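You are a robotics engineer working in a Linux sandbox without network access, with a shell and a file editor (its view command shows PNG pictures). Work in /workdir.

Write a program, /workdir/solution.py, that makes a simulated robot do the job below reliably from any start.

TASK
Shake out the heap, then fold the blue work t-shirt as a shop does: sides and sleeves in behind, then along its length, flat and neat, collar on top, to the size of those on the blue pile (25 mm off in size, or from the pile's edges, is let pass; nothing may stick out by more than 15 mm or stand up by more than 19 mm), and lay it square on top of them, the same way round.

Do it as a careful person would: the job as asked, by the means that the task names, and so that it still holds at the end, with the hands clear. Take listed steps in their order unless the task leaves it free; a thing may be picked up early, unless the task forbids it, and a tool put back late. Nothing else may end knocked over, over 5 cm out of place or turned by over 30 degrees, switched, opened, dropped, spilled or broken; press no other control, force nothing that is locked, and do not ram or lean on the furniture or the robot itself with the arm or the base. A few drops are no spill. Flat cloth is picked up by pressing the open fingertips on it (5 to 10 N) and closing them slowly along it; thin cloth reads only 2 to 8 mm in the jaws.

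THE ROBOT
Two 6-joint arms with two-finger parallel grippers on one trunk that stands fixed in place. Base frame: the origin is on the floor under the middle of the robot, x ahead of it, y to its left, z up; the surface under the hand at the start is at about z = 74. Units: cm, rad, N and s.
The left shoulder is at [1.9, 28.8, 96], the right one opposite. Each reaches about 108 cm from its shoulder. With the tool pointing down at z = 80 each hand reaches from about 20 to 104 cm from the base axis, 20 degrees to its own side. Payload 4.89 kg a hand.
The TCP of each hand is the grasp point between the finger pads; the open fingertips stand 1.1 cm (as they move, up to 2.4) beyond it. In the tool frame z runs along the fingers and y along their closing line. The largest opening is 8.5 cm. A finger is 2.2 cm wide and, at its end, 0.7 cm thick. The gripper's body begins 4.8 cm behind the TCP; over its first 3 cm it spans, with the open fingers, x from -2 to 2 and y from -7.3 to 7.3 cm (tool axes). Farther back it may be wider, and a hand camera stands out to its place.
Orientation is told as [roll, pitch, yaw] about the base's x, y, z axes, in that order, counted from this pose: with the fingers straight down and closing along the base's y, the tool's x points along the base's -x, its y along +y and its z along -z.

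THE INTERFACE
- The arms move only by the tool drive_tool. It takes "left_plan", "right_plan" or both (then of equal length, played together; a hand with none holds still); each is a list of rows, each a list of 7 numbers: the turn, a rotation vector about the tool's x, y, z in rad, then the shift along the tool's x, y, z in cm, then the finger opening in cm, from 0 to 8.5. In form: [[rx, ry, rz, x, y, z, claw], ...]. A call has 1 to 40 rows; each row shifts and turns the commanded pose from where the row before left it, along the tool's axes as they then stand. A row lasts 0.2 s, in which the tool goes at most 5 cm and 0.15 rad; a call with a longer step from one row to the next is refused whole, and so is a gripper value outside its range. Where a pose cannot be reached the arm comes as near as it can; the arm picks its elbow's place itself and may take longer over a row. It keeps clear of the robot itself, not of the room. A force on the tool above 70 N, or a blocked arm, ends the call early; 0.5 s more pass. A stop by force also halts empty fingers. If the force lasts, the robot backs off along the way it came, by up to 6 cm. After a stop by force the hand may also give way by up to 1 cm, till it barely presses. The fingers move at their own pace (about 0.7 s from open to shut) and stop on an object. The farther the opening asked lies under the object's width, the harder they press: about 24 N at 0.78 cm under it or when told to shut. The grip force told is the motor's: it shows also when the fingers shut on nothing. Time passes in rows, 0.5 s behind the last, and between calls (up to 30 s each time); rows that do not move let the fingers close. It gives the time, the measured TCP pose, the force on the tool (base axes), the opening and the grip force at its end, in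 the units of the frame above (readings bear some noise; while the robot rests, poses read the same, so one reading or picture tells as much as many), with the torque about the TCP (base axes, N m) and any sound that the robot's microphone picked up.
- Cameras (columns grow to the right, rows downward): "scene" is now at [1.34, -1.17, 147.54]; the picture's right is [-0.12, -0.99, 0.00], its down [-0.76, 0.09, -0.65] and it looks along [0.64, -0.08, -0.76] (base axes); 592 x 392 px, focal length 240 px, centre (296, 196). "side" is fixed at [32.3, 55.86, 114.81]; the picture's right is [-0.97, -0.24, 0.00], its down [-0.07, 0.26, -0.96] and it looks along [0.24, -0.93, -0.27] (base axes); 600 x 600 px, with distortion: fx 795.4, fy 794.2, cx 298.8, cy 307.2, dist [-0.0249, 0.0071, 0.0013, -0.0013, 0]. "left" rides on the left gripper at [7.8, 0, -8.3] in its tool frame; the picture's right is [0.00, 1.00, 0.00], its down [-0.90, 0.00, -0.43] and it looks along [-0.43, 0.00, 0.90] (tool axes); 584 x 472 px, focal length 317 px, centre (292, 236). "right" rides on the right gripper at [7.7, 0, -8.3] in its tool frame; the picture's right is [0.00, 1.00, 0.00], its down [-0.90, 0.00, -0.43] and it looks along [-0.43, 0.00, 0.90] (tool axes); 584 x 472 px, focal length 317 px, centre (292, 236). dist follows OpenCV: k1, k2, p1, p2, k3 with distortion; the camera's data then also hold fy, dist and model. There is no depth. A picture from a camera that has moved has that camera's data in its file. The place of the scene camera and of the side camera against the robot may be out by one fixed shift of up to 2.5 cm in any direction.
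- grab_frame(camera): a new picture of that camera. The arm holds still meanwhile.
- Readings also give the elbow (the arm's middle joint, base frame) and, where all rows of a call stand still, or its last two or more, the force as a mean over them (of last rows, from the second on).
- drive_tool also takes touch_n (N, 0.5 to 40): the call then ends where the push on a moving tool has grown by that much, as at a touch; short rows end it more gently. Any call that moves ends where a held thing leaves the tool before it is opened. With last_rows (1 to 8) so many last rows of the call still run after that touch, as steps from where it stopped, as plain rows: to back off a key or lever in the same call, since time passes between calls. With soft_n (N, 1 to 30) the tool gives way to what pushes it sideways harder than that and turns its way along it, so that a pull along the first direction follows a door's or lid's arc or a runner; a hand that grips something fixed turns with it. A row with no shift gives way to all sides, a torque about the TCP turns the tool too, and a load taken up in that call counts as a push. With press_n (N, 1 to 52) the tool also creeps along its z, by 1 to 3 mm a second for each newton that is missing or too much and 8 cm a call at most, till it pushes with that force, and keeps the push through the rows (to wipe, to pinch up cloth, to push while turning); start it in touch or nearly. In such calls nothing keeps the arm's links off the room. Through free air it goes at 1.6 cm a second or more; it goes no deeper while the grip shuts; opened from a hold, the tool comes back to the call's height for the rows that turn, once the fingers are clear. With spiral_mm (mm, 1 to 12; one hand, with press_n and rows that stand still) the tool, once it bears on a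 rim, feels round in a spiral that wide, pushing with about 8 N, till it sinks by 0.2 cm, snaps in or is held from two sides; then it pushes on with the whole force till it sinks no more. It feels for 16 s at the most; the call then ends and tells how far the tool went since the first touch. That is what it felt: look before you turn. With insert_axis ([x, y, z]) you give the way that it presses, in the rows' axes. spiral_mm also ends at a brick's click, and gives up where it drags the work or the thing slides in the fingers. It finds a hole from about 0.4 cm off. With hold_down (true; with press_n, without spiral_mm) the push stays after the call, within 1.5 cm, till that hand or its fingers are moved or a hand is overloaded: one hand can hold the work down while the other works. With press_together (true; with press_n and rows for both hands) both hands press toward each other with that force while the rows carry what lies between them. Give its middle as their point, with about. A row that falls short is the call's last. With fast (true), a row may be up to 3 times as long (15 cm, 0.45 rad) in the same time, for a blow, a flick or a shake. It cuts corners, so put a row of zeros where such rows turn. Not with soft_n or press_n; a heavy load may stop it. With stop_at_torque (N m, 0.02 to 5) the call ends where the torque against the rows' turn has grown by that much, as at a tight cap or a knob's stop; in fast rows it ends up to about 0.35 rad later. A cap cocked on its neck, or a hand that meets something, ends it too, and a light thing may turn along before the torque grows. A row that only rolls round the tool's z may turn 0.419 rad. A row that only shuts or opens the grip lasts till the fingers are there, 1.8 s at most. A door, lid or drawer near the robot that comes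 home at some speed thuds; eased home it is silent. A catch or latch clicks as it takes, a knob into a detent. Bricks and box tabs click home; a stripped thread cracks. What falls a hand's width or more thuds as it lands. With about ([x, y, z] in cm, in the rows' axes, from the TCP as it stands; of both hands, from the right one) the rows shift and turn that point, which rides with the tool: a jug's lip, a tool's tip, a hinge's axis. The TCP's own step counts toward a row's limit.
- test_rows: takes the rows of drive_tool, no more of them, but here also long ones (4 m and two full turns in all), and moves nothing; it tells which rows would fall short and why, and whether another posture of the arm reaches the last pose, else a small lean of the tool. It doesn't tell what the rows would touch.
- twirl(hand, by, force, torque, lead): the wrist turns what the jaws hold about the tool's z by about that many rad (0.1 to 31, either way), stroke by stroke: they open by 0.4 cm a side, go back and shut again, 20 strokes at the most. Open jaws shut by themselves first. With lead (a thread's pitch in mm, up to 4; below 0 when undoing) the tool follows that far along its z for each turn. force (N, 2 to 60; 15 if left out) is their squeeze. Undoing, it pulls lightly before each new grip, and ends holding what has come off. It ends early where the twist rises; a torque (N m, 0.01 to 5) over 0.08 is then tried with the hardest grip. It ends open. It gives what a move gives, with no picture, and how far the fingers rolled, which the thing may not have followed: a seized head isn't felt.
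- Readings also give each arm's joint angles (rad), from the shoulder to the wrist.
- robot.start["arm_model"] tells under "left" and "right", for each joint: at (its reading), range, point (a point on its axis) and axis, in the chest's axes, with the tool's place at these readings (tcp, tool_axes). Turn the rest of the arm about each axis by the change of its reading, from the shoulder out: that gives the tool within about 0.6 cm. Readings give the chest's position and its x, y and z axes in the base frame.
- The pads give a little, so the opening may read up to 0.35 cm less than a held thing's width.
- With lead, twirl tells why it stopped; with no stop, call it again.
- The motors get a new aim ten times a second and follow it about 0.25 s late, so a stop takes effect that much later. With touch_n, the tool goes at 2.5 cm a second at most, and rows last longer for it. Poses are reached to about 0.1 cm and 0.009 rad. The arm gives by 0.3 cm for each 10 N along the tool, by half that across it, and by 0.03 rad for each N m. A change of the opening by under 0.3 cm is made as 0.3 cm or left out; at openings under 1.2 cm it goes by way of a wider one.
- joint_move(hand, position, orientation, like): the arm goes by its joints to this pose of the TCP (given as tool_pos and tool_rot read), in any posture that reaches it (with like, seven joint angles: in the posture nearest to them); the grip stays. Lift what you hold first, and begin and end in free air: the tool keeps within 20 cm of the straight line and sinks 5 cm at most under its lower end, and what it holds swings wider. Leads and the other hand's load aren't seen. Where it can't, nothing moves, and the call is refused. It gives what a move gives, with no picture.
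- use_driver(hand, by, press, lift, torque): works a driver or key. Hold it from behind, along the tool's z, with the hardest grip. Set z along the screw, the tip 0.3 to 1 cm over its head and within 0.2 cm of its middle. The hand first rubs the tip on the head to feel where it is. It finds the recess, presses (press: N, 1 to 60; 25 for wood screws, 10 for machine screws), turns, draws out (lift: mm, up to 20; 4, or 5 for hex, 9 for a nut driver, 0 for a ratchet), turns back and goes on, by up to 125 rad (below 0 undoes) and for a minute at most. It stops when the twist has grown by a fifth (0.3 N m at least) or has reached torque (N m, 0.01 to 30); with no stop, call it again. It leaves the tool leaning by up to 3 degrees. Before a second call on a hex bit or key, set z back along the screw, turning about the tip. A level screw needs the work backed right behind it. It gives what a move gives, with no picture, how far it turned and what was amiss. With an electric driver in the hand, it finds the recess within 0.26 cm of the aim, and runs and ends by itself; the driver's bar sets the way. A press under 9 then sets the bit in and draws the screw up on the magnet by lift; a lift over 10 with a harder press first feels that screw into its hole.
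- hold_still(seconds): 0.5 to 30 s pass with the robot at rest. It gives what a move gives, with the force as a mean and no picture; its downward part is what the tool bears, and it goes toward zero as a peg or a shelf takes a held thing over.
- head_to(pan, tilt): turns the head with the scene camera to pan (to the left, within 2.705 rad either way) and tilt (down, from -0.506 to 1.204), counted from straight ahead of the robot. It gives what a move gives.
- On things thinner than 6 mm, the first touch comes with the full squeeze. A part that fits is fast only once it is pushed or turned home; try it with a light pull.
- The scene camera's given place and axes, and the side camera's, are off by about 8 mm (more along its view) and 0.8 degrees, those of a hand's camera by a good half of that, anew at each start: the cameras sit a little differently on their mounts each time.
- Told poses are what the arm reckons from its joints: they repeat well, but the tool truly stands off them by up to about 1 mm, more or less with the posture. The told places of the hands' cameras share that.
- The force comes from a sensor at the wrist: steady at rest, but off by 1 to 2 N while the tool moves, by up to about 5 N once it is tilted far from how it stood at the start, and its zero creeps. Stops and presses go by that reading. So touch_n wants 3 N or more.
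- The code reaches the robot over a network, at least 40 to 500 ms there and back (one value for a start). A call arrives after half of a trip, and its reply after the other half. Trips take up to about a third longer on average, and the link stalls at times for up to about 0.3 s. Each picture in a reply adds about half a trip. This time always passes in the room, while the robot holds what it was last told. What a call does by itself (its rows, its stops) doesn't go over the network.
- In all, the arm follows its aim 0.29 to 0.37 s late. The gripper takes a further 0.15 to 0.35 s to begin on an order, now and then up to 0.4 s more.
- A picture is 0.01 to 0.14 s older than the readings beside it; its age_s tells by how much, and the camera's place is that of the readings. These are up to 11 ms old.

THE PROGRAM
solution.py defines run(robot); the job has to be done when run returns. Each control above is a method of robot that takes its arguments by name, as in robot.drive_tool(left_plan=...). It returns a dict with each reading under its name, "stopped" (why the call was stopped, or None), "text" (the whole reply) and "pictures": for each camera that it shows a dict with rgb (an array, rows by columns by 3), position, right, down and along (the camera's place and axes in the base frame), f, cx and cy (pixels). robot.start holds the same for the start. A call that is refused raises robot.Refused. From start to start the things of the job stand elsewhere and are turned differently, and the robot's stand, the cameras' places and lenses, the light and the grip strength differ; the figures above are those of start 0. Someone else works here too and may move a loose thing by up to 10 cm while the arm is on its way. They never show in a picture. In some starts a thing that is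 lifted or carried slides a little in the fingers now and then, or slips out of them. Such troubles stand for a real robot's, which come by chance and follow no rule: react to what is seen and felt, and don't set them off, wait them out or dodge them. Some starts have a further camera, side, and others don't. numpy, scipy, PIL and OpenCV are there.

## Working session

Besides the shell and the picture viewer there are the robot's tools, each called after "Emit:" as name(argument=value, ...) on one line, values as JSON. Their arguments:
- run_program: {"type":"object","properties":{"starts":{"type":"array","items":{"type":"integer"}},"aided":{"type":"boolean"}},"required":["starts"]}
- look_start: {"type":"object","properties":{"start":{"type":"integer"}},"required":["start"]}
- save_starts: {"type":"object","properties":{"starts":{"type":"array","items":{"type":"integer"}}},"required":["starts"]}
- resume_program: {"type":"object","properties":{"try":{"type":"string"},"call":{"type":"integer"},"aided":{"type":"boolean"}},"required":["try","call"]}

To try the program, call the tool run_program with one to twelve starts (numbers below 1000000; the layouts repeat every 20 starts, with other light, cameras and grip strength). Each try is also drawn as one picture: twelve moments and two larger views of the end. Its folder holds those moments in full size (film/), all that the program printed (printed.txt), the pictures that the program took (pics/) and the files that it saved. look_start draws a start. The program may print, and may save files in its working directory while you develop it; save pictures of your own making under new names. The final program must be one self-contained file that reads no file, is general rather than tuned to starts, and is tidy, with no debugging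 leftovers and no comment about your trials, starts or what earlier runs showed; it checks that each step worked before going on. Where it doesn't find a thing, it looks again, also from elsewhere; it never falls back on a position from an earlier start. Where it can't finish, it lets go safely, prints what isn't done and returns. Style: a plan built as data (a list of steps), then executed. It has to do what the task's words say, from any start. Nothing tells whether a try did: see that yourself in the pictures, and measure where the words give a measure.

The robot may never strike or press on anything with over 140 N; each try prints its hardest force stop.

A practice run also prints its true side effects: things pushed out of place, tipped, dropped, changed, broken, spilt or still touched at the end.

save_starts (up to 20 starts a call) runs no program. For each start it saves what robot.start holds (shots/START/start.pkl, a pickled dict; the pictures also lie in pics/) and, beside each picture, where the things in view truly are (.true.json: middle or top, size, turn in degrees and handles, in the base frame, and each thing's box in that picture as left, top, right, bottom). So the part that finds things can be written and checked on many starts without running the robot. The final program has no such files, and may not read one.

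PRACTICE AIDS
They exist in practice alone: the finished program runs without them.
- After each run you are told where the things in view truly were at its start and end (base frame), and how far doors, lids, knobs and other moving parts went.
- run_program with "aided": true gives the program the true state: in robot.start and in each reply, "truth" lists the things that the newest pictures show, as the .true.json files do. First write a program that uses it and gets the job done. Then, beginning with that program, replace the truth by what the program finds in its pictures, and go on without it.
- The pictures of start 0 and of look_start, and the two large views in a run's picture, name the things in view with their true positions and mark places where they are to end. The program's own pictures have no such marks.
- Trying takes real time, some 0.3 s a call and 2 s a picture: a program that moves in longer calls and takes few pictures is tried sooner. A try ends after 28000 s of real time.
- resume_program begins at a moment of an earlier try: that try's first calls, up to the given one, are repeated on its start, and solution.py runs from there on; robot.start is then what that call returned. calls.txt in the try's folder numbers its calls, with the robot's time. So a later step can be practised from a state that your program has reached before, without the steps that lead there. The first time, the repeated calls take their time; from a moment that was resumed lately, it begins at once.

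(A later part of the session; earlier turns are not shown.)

View /workdir/tmp/a.png

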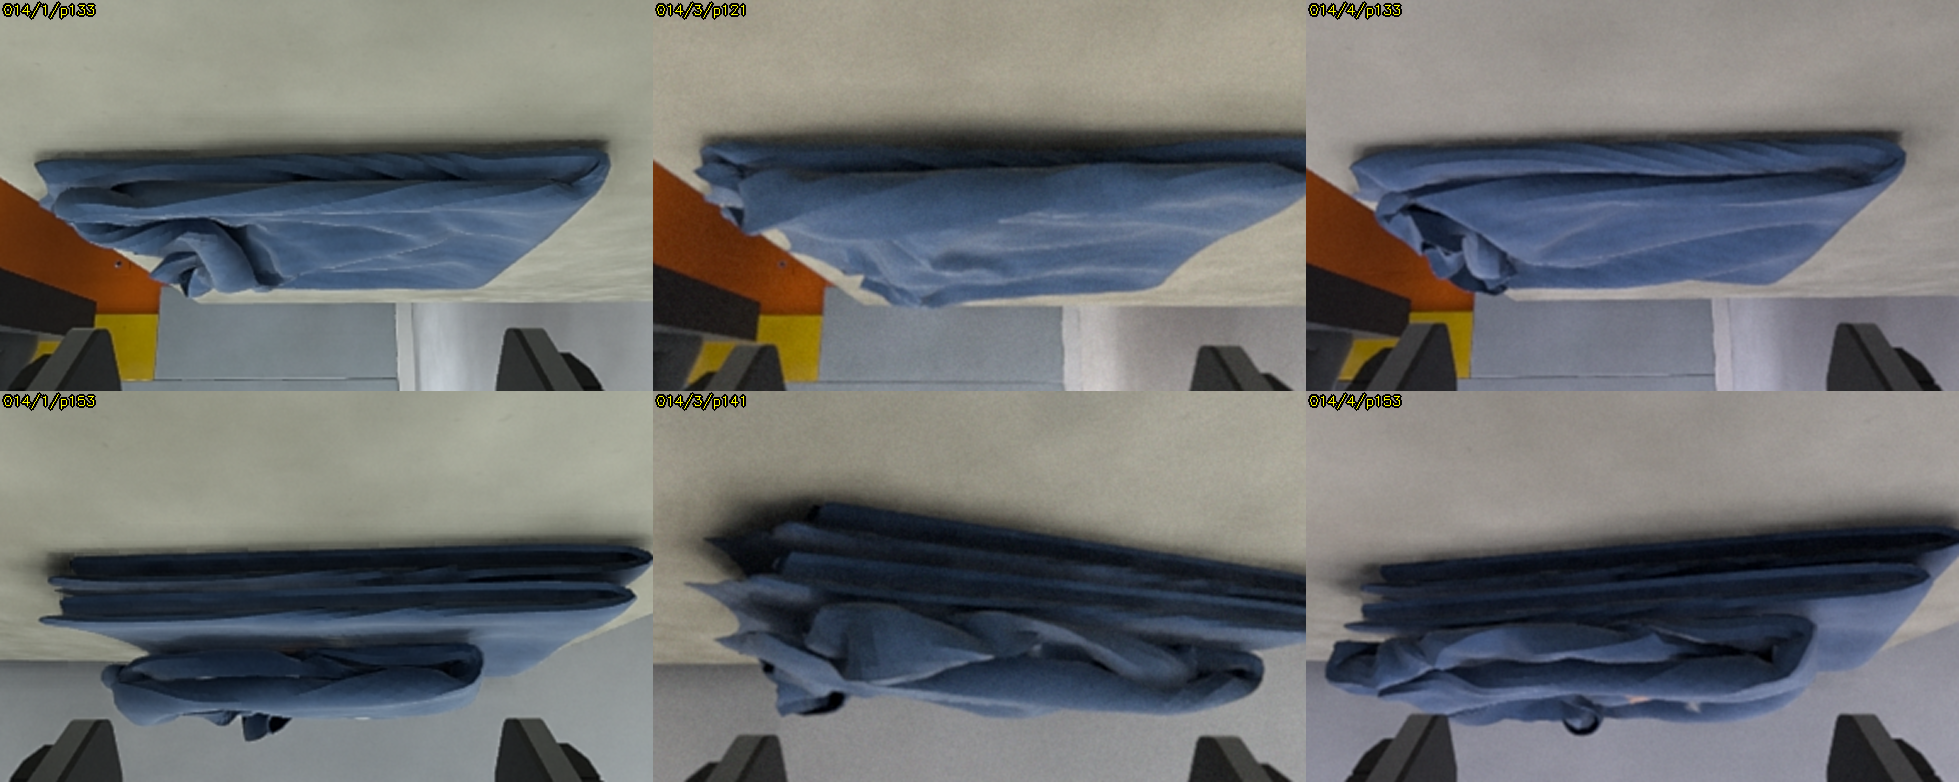

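View /workdir/tmp/t1.png

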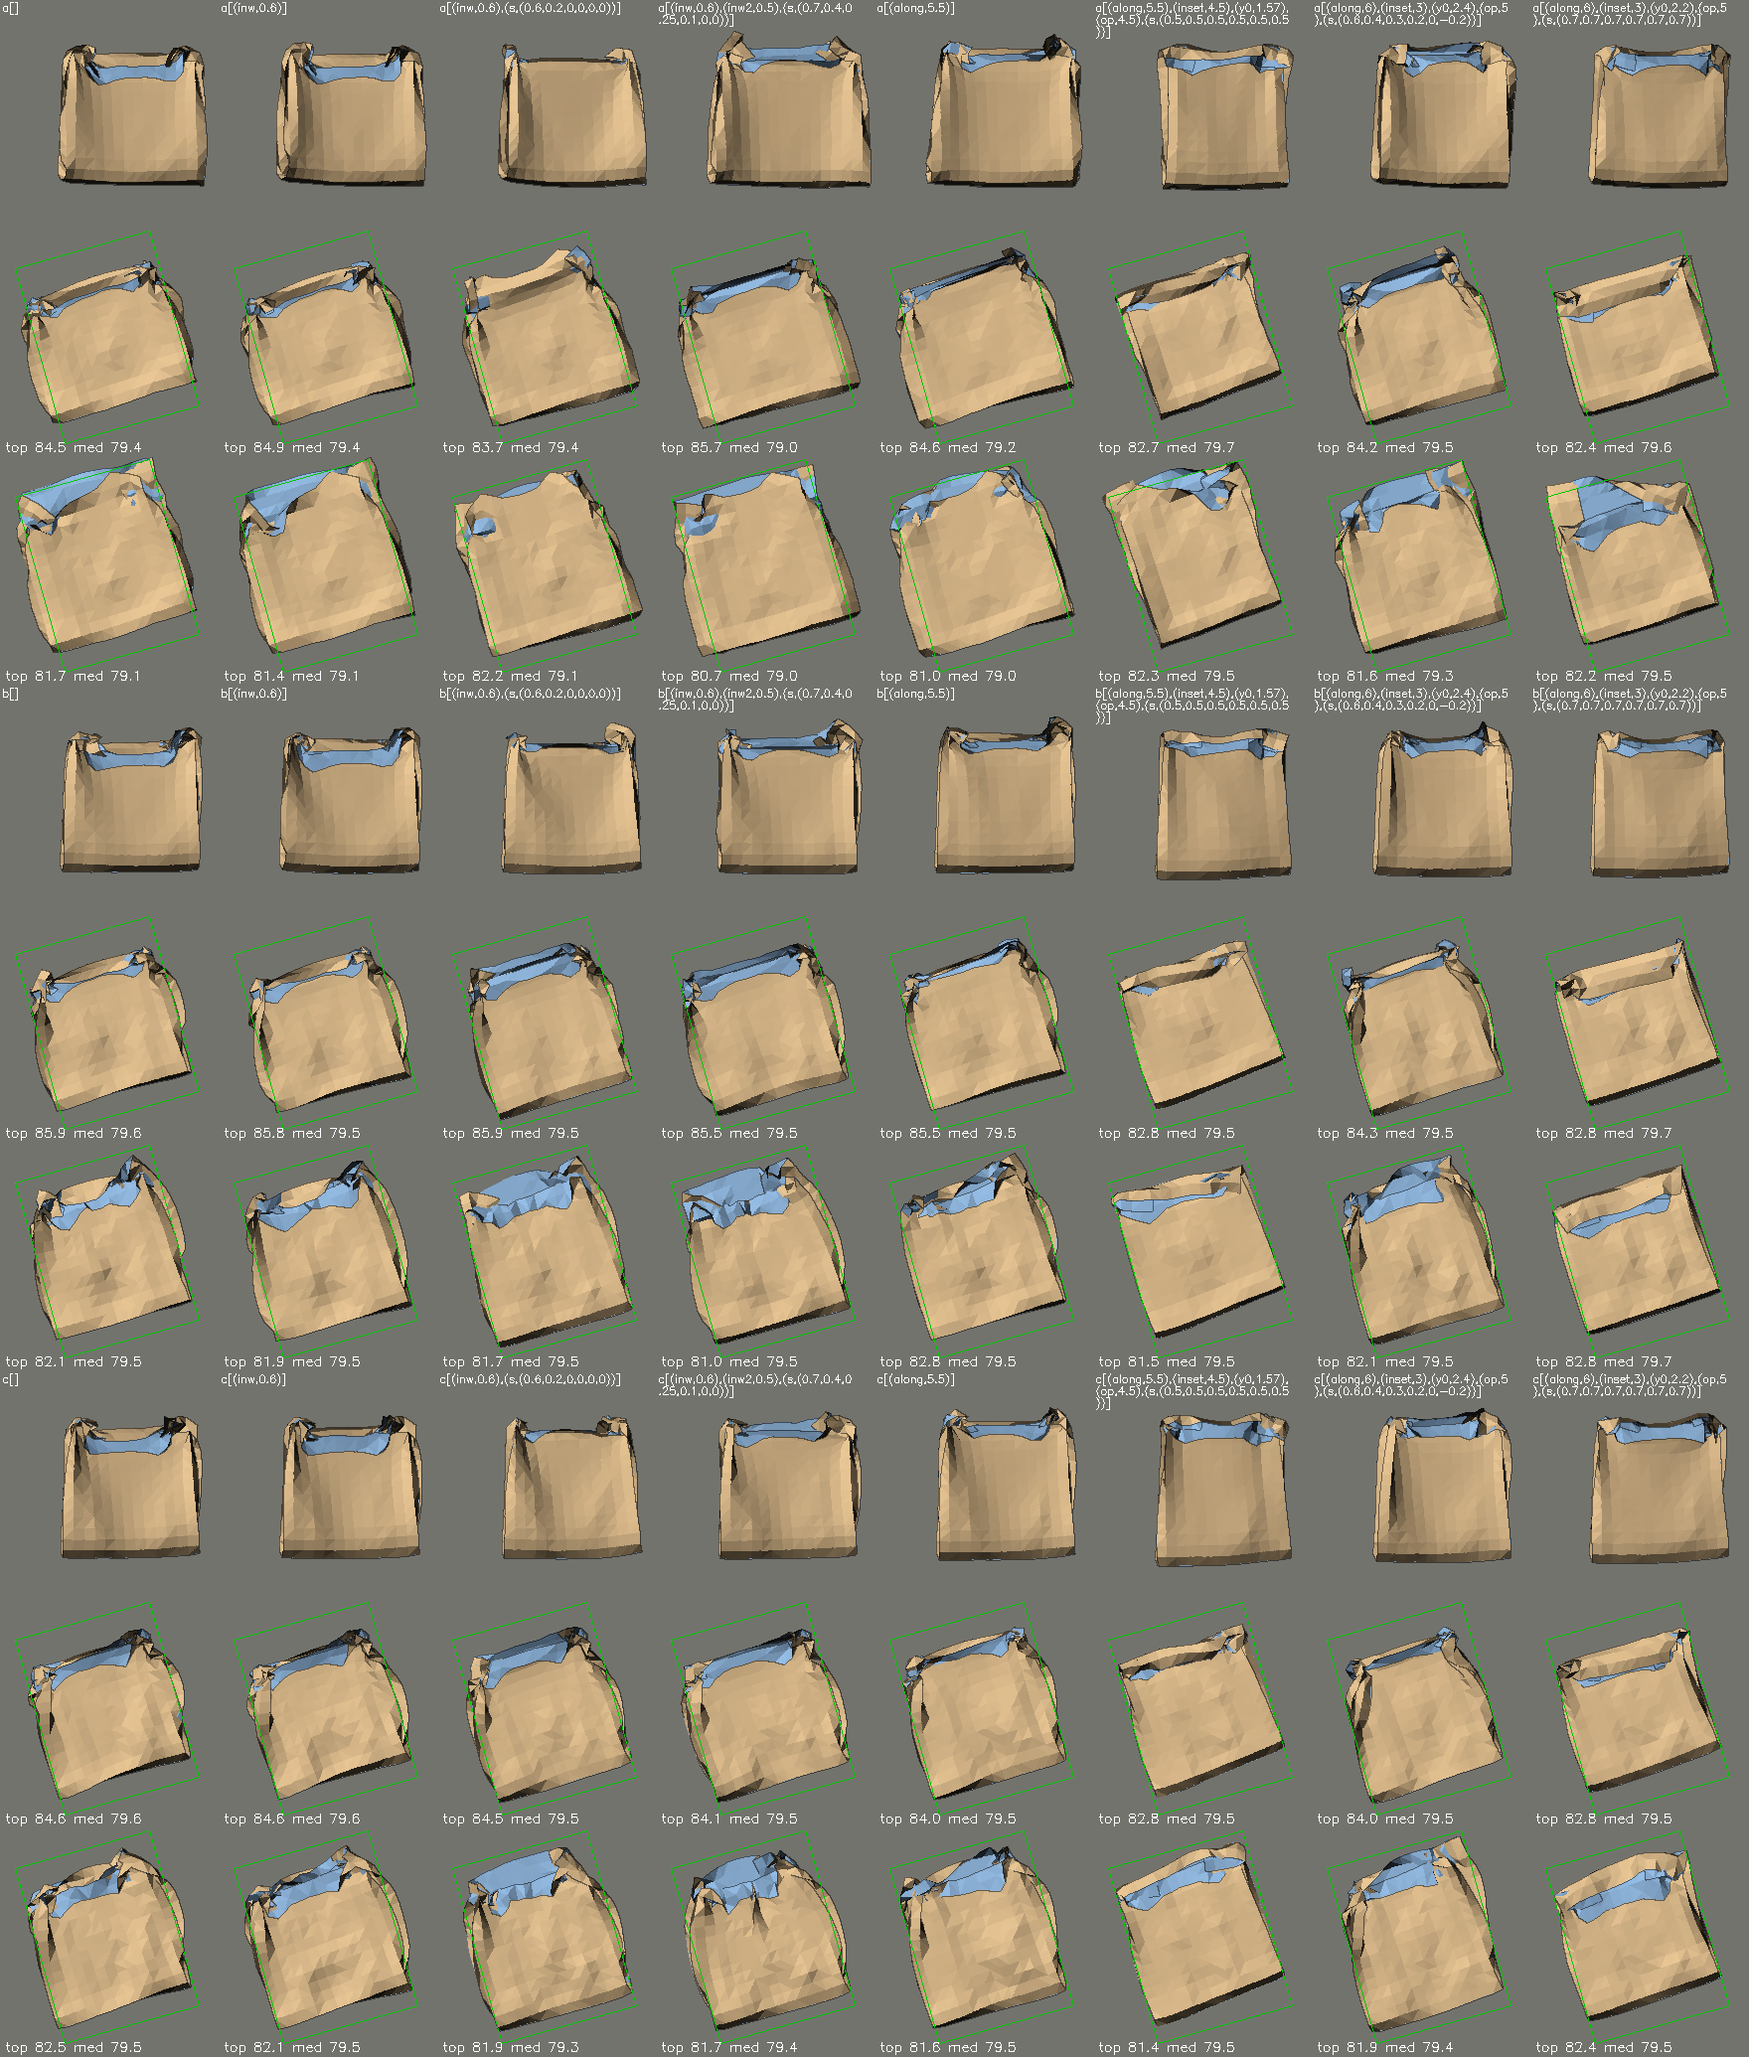

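```bash
cd /workdir; wc -l src/*.py; cat src/a_head.py
```

```text
  263 src/a_head.py
  182 src/b_see.py
  432 src/c_job.py
  877 src/final.py
   98 src/hooks.py
 1852 total
"""Shakes out a heaped t-shirt, folds it to the size of the pile beside it and lays it on that pile.

Lengths are in cm and angles in rad, in the robot's base frame. On a shirt, "along" counts from the
collar's points toward the hem and "across" from the middle line.
"""
from dataclasses import dataclass
from itertools import combinations
from typing import Callable

import cv2
import numpy as np
from scipy import ndimage, optimize
from scipy.spatial.transform import Rotation

HANDS = ('left', 'right')
SIDE = {'left': 1, 'right': -1}
OTHER = {'left': 'right', 'right': 'left'}
BENCH_Z = 74.0
BENCH_X = (33.0, 108.0)
BENCH_Y = (-54.0, 70.0)
FINGERTIP = 2.4                                 # beyond the TCP, with the jaws shut


class Setback(Exception):
    """A step has not come off; the message says what was seen or felt."""


def expect(condition, otherwise):
    if not condition:
        raise Setback(otherwise)


def size(v):
    return np.linalg.norm(v, axis=-1)


def unit(v):
    return np.asarray(v, float) / max(size(v), 1e-9)


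def heading(angle):
    return np.array([np.cos(angle), np.sin(angle)])


def angle_of(v):
    return float(np.arctan2(v[1], v[0]))


def left_of(v):
    return np.array([-v[1], v[0]])


def nearest_angle(angle, middle, period=2 * np.pi):
    """The angle, give or take whole periods, that is nearest to middle."""
    return (angle - middle + period / 2) % period - period / 2 + middle


@dataclass
class Frame:
    """A place and a direction on the bench, with the length and width of what lies there."""
    origin: np.ndarray
    angle: float
    length: float = 0.0
    width: float = 0.0

    @property
    def axes(self):
        return np.array([heading(self.angle), left_of(heading(self.angle))])

    def at(self, along, across=0.0):
        return self.origin + np.array([along, across]) @ self.axes

    def local(self, points):
        return (points - self.origin) @ self.axes.T

    def covers(self, points, margin=0.0):
        offsets = np.abs(self.local(points) - [self.length / 2, 0])
        return (offsets < np.array([self.length, self.width]) / 2 + margin).all(-1)


# ---------------------------------------------------------------- moving

DOWN = np.diag([-1.0, 1.0, -1.0])


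def tool_axes(yaw, lean):
    """Tool axes for fingers turned by yaw, then tipped toward the horizontal vector lean."""
    return (Rotation.from_rotvec([lean[1], -lean[0], 0]) * Rotation.from_rotvec([0, 0, yaw])).as_matrix() @ DOWN


def arm_base(hand):
    return np.array([6.0, 42.0 * SIDE[hand]])


def arm_plane(hand, point, lean=(0, 0)):
    """The direction of the upright plane that an arm bends in, and how far out in it the wrist is."""
    wrist = np.asarray(point[:2]) - 24.2 * np.sin(size(lean)) * unit(lean) - arm_base(hand)
    aside = np.arcsin(min(13.3 / size(wrist), 1))
    return angle_of(wrist) + SIDE[hand] * aside, size(wrist) * np.cos(aside)


def stretch(hand, point, lean):
    """The distance from shoulder to wrist that a tool pose asks of an arm (81.7 cm is a straight arm)."""
    tilt = size(lean)
    direction, radius = arm_plane(hand, point, lean)
    tipped = np.arctan2(np.sin(tilt) * unit(lean) @ heading(direction), np.cos(tilt))
    return np.hypot(radius - 10 * np.cos(tipped), point[2] - 96 + 24.2 * np.cos(tilt) - 10 * np.sin(tipped))


def lean_for(hand, point, wish=(0, 0)):
    """The lean nearest to wish that has a point in reach and keeps the wrist off the trunk and the walls."""
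    out = np.asarray(point[:2]) - arm_base(hand)
    lean = np.array(wish, float)
    lean -= unit(out) * max(lean @ unit(out) - np.arcsin(np.clip((size(out) - 34) / 24.2, 0, 1)), 0)
    aside = point[1] * SIDE[hand] - (49 if hand == 'left' else 38)
    if aside > 0:
        lean[1] = SIDE[hand] * max(lean[1] * SIDE[hand], min(aside / 22, 0.8))
    if stretch(hand, point, lean) <= 78.5:
        return lean
    leans = np.linspace(lean, unit(out) * 1.2, 41)
    return leans[np.argmin([max(stretch(hand, point, each), 78.5) for each in leans])]


def within_reach(hand, point):
    """The point, drawn toward the arm's base as far as it must be."""
    out = np.r_[unit(np.asarray(point[:2]) - arm_base(hand)), 0]
    for _ in range(3):
        point = point - out * max(stretch(hand, point, lean_for(hand, point)) - 80.8, 0)
    return point


def room_for(points):
    """How much room is left with each hand at its point on the bench; below 0 if they cannot both get there."""
    lines = [np.linspace(arm_base(h), points[h], 25) for h in HANDS]
    apart = size(lines[0][:, None] - lines[1][None]).min()
    return min(apart - 15, *(107 - size(points[h] - arm_base(h)) for h in HANDS))


def to(point=None, yaw=None, lean=None, claw=None, by=None):
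    """One hand's aim. What is left out stays; at a new point the tool stands upright if it can."""
    return dict(point=point, yaw=yaw, lean=lean, claw=claw, by=by)


def tips_at(point, z, lean=(0, 0), **aim):
    """The aim that puts the shut fingertips at a point."""
    tilt = size(lean)
    return to([*(point - unit(lean) * FINGERTIP * np.sin(tilt)), z + FINGERTIP * np.cos(tilt)], lean=lean, **aim)


def parked(hand):
    return to([38, 46 if hand == 'left' else -38, 132], 0, claw=4)


def each(hands=HANDS, **aim):
    return {h: to(**aim) for h in hands}


class Arms:
    """Turns lists of waypoints into drive_tool rows. A waypoint is a dict: hand -> to(...), and
    optionally 'step' (cm a row) and 'rows' (at least so many)."""

    def __init__(self, robot):
        self.robot, self.reading = robot, robot.start
        self.claw = {h: 0.0 if self.width(h) < 1.2 else min(self.width(h), 8.5) for h in HANDS}
        self.yaw = {h: 0.0 for h in HANDS}
        self.half_turn = {h: 0.0 for h in HANDS}
        self.mount_error = {h: np.zeros(6) for h in HANDS}

    def call(self, control, **arguments):
        reply = getattr(self.robot, control)(**arguments)
        if 'left_tool_pos' in reply:
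            self.reading = reply
        return reply

    def picture(self, camera):
        return self.call('grab_frame', camera=camera)['pictures'][camera]

    def place(self, hand):
        return np.array(self.reading[hand + '_tool_pos'], float)

    def axes(self, hand):
        return Rotation.from_euler('xyz', self.reading[hand + '_tool_rot']).as_matrix() @ DOWN

    def width(self, hand):
        return self.reading[hand + '_grip_width']

    def holds(self, hand):
        return self.claw[hand] == 0 and self.width(hand) > 0.12

    def span(self):
        return size(self.place('left') - self.place('right'))

    def state(self, hand):
        """x, y, z, yaw, lean x, lean y, claw."""
        axes = self.axes(hand)
        lean = unit(axes[:2, 2]) * np.arccos(np.clip(-axes[2, 2], -1, 1))
        upright = Rotation.from_rotvec([-lean[1], lean[0], 0]).as_matrix() @ axes
        return np.r_[self.place(hand), nearest_angle(angle_of(-upright[:2, 0]), self.yaw[hand]), lean, self.claw[hand]]

    def abreast(self, middle, z, span, angle=0.0, spin=np.pi / 2, inward=0.0, **way):
        """A waypoint for both hands, side by side across angle, with the fingers tipped inward. What they
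        pinch trails behind them at spin 0, hangs at a quarter turn and lies ahead of them at a half turn."""
        line = Frame(np.asarray(middle, float), angle)
        return {**way, **{h: tips_at(line.at(0, SIDE[h] * span / 2), z - FINGERTIP, -SIDE[h] * inward * line.axes[1],
                                     yaw=angle - SIDE[h] * spin + self.half_turn[h]) for h in HANDS}}

    @staticmethod
    def _aim(hand, state, aim):
        state = state.copy()
        if aim['point'] is not None:
            state[:3], state[4:6] = aim['point'], 0
        if aim['by'] is not None:
            state[:3] += aim['by']
        for key, where in (('yaw', 3), ('lean', slice(4, 6)), ('claw', 6)):
            if aim[key] is not None:
                state[where] = aim[key]
        if aim['point'] is not None or (aim['by'] is not None and size(aim['by']) > 1):
            state[:3] = within_reach(hand, state[:3])
            state[4:6] = lean_for(hand, state[:3], state[4:6])
            middle = arm_plane(hand, state[:3], state[4:6])[0]
            state[3] = np.clip(state[3], middle - 2.95, middle + 2.95)
        return state

    def _rows(self, hand, track):
        point, axes, rows = self.place(hand), self.axes(hand), []
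        for state in track:
            new = tool_axes(state[3], state[4:6])
            row = np.r_[Rotation.from_matrix(axes.T @ new).as_rotvec(), axes.T @ (state[:3] - point), state[6]]
            rows.append(row.tolist())
            point, axes = state[:3], new
        self.yaw[hand], self.claw[hand] = track[-1][3], float(track[-1][6])
        return rows

    def withdrawn(self):
        """Waypoints that draw both hands out from under the shelf and park them."""
        return [{h: to(by=[min(68 - self.place(h)[0], 0), 0, 2]) for h in HANDS}, {h: parked(h) for h in HANDS}]

    def move(self, waypoints, **options):
        """Plays the waypoints, in fast rows unless options are given. Returns whether a touch ended it."""
        step, turn = (4.0, 0.12) if options else (11.0, 0.33)
        hands = [h for h in HANDS if any(h in way for way in waypoints)]
        now, track = {h: self.state(h) for h in hands}, {h: [] for h in hands}
        for way in waypoints:
            aim = {h: self._aim(h, now[h], way.get(h, to())) for h in hands}
            changes = np.array([aim[h] - now[h] for h in hands])
            count = max(way.get('rows', 1), *size(changes[:, :3]) / way.get('step', step), *size(changes[:, 3:6]) / turn)
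            for h in hands:
                states = np.linspace(now[h], aim[h], int(np.ceil(count - 1e-6)) + 1)[1:]
                states[:, 6] = aim[h][6]
                track[h] += list(states)
            now = aim
        for first in range(0, len(track[hands[0]]), 40):
            part = {h: track[h][first:first + 40] for h in hands}
            plans = {h + '_plan': self._rows(h, part[h]) for h in hands}
            stopped = self.call('drive_tool', **plans, **(options or dict(fast=True)))['stopped']
            if stopped and 'touch_n' in options:
                return True
            expect(not stopped, stopped)
            for h in hands:
                expect(options or size(self.place(h) - part[h][-1][:3]) < 4, f'the {h} hand fell short of its aim')
        return False
```

```bash
cd /workdir; cat src/b_see.py
```

```text
# ---------------------------------------------------------------- seeing

PIXELS = 4.0                                    # of the plan view, per cm
CORNER = np.array([16.0, -64.0])                # base x, y of the plan view's first pixel
GRID = CORNER + np.stack(np.indices((392, 568)), -1) / PIXELS
NEAR_BENCH = (GRID > [BENCH_X[0] - 4, BENCH_Y[0] - 1]).all(-1) & (GRID < [BENCH_X[1] + 1, BENCH_Y[1]]).all(-1)
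RIB_PITCH = 1.24
NECKLINE = np.array([(2.4, 0), (2.0, 4.0), (0.2, 7.9), (1.8, 9.7), (6.8, 21.0)])    # along, across


def project(picture, points):
    """The columns and rows at which a picture shows points in space."""
    rays = points - picture['position']
    scale = picture['f'] / np.maximum(rays @ picture['along'], 1e-3)
    return np.array([picture['cx'] + scale * (rays @ picture['right']), picture['cy'] + scale * (rays @ picture['down'])])


def resample(pictures, points):
    """What the pictures show at a grid of points in space, blended, and where any of them shows it."""
    total, weights = np.zeros(points.shape), np.zeros(points.shape[:2])
    for picture in pictures:
        u, v = project(picture, points)
        rgb = np.ascontiguousarray(picture['rgb'])
        margin = np.min([u, rgb.shape[1] - 1 - u, v, picture.get('last_row', rgb.shape[0] - 1) - v], 0)
        weight = np.clip(margin / 25, 0, 1) ** 2
        total += weight[..., None] * cv2.remap(rgb, u.astype('f'), v.astype('f'), cv2.INTER_LINEAR)
        weights += weight
    return (total / np.maximum(weights, 1e-9)[..., None]).astype('f'), weights > 0


def plan_view(pictures, z):
    return resample(pictures, np.dstack([GRID, np.full(GRID.shape[:2], z)]))


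def remounted(picture, error):
    """The picture with its camera shifted and turned along its own right, down and along axes."""
    axes = np.array([picture['right'], picture['down'], picture['along']]).T
    right, down, along = (axes @ Rotation.from_rotvec(error[3:6]).as_matrix()).T
    return {**picture, 'position': picture['position'] + axes @ error[:3], 'right': right, 'down': down, 'along': along}


def camera_aim(camera_point, tilt, yaw=0.0):
    """The aim that puts a hand's camera at a point, looking down and by tilt ahead."""
    lean = heading(yaw) * (tilt - 0.444)
    return to(np.asarray(camera_point) - tool_axes(yaw, lean) @ [7.8, 0, -8.3], yaw, lean, 8.5)


def hand_picture(arms, hand):
    """A hand camera's picture, marked to be used only above the fingertips."""
    picture = remounted(arms.picture(hand), arms.mount_error[hand])
    picture['last_row'] = picture['cy'] + 0.12 * picture['f']
    return picture


def look_down(arms, over, tilts=(0.19, 0.72)):
    """Pictures from the left hand's camera, high over a point, with the right hand out of the way."""
    pictures = []
    for tilt in tilts:
        arms.move([dict(left=camera_aim([*over, 126], tilt), right=parked('right'))])
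        pictures.append(hand_picture(arms, 'left'))
    return pictures


def blue(view):
    red, green, blue_ = cv2.GaussianBlur(view, (0, 0), 0.8).transpose(2, 0, 1)
    return ((blue_ - red) / (blue_ + red + 12) > 0.17) & (green < 150)


def patches(mask):
    """A mask's separate patches with their holes filled, the largest first."""
    labels, count = ndimage.label(ndimage.binary_opening(mask, iterations=2))
    areas = np.bincount(labels.ravel(), minlength=count + 1)[1:]
    return [ndimage.binary_fill_holes(labels == 1 + k) for k in np.argsort(-areas)[:4] if areas[k] > 40 * PIXELS ** 2]


def depth_in(mask):
    """How many pixels inside a mask's outline each pixel lies; below 0 outside."""
    return ndimage.distance_transform_edt(mask) - ndimage.distance_transform_edt(~mask)


def area(mask):
    return mask.sum() / PIXELS ** 2


def polygon(mask, tolerance):
    """The corners of a mask's outline, counter-clockwise."""
    contours, _ = cv2.findContours(mask.astype('u1'), cv2.RETR_EXTERNAL, cv2.CHAIN_APPROX_NONE)
    corners = CORNER + cv2.approxPolyDP(max(contours, key=len), tolerance * PIXELS, True)[:, 0, ::-1] / PIXELS
    return corners if cv2.contourArea(corners.astype('f'), True) > 0 else corners[::-1]


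def box_round(mask, angle=0.0, trim=0.6):
    """The snuggest rectangle round a mask, but for stray bits, lying roughly along angle."""
    points, boxes = GRID[mask][::3], []
    for turn in angle + np.radians(np.arange(-40, 40, 0.5)):
        box = Frame(np.zeros(2), turn)
        low, high = np.percentile(box.local(points), [trim, 100 - trim], axis=0)
        length, width = (high - low) / (1 - trim / 50)
        boxes.append(Frame(box.at(*(low + high) / 2 - [length / 2, 0]), turn, length, width))
    return min(boxes, key=lambda box: box.length * box.width)


def fit_neck(mask, guess, half_width, turn):
    """Fits the line of collar and shoulders to a mask's outline. Returns its frame and mean misfit."""
    across = np.arange(-half_width, half_width + 0.1, 0.5)
    line = np.c_[np.interp(np.abs(across), NECKLINE[:, 1], NECKLINE[:, 0]), across]
    inside = depth_in(mask) / PIXELS

    def frame(shift):
        return Frame(guess.at(*shift[:2]), guess.angle + turn * shift[2])

    def misfit(shift):
        neck = frame(shift)
        return ndimage.map_coordinates(inside, ((neck.origin + line @ neck.axes - CORNER) * PIXELS).T, order=1)

    fits = [optimize.least_squares(misfit, [0, shift, 0], loss='soft_l1', f_scale=0.4, diff_step=1e-3, max_nfev=25)
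            for shift in (-6, -3, 0.1, 3, 6)]
    best = min(fits, key=lambda fit: fit.cost)
    return frame(best.x), np.abs(best.fun).mean()


def rib_directions(view, mask):
    """The knit's ribs run from collar to hem. Gives their direction, doubled, as a complex number up to 1."""
    def smooth(image, cm):
        return cv2.GaussianBlur(image.astype('f'), (0, 0), cm * PIXELS)

    inner = ndimage.binary_erosion(mask & blue(view), iterations=2)
    grey = np.log(view.sum(2) + 30)
    grey = np.clip(grey - smooth(grey * inner, 0.6) / (smooth(inner, 0.6) + 1e-3), -0.03, 0.03) * inner
    places, total, weights = np.stack(np.indices(mask.shape), -1) / PIXELS, 0, 1e-30
    for angle in np.radians(np.arange(0, 180, 10)):
        phase = (places @ left_of(heading(angle))).astype('f') * (2 * np.pi / RIB_PITCH)
        weight = (smooth(grey * np.cos(phase), 1.5) ** 2 + smooth(grey * np.sin(phase), 1.5) ** 2).astype(float) ** 2
        total, weights = total + weight * np.exp(2j * angle), weights + weight
    return total / weights * inner


def bite_at(mask, corner, depth=1.4):
    """Where to pinch a corner of the cloth."""
    cloth = GRID[mask]
    near = cloth[size(cloth - corner) < size(cloth - corner).min() + 6]
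    close = near[size(near - corner) < size(near - corner).min() + 2.5]
    tip = close[np.argmax(close @ (corner - near.mean(0)))]
    return tip + depth * unit(near[size(near - tip) < 4].mean(0) - tip)


def corner_pairs(view, mask, just_held):
    """Pairs of outline corners, best first, by how likely they are the hem's ends or the two sleeves:
    sharp corners on a line across the ribs, best of all with a straight edge of the hem's length between."""
    cloth, ribs = GRID[mask], rib_directions(view, mask)[mask]
    corners = polygon(mask, 1.3)
    sharpness = [1 - (size(cloth - corner) < 6).sum() / (np.pi * (6 * PIXELS) ** 2 / 2) for corner in corners]
    pairs = []
    for i, j in combinations([k for k, sharp in enumerate(sharpness) if sharp > 0.22], 2):
        ends = corners[[i, j]]
        length = size(ends[1] - ends[0])
        chord = Frame(ends[0], angle_of(ends[1] - ends[0]), length, 12)
        band = chord.covers(cloth)
        if length < 30 or band.sum() < 3 * length * PIXELS ** 2:
            continue
        crossing = -(ribs[band] * np.exp(-2j * chord.angle)).real.sum() / max(np.count_nonzero(ribs[band]), 1)
        bulge = min(np.abs(chord.local(part)[:, 1]).max() for part in (corners[i:j + 1], np.r_[corners[j:], corners[:i + 1]]))
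        hem = (crossing > 0.35) * np.clip(2 - bulge / 3, 0, 1) * np.clip(1.3 - abs(length - 47) / 12, 0, 1)
        again = just_held is not None and size(ends[:, None] - just_held[None]).min(1).max() < 12
        pairs.append((crossing + hem + min(sharpness[i], 0.5) + min(sharpness[j], 0.5) + length / 200 - 1.5 * again, ends))
    return sorted(pairs, key=lambda pair: -pair[0])


def edge(frame, mask, along, side):
    """How far out from the middle line the cloth reaches, on one side."""
    local = frame.local(GRID[mask])
    across = np.sort(side * local[np.abs(local[:, 0] - along) < 1, 1])
    return across[-4] if len(across) > 8 else 0.0


def far_end(frame, mask, across, half_width=1.5):
    """How far along the cloth reaches, in one lane."""
    local = frame.local(GRID[mask])
    along = np.sort(local[np.abs(local[:, 1] - across) < half_width, 0])
    return along[-int(4 * half_width)] if len(along) > 8 * half_width else 0.0
```

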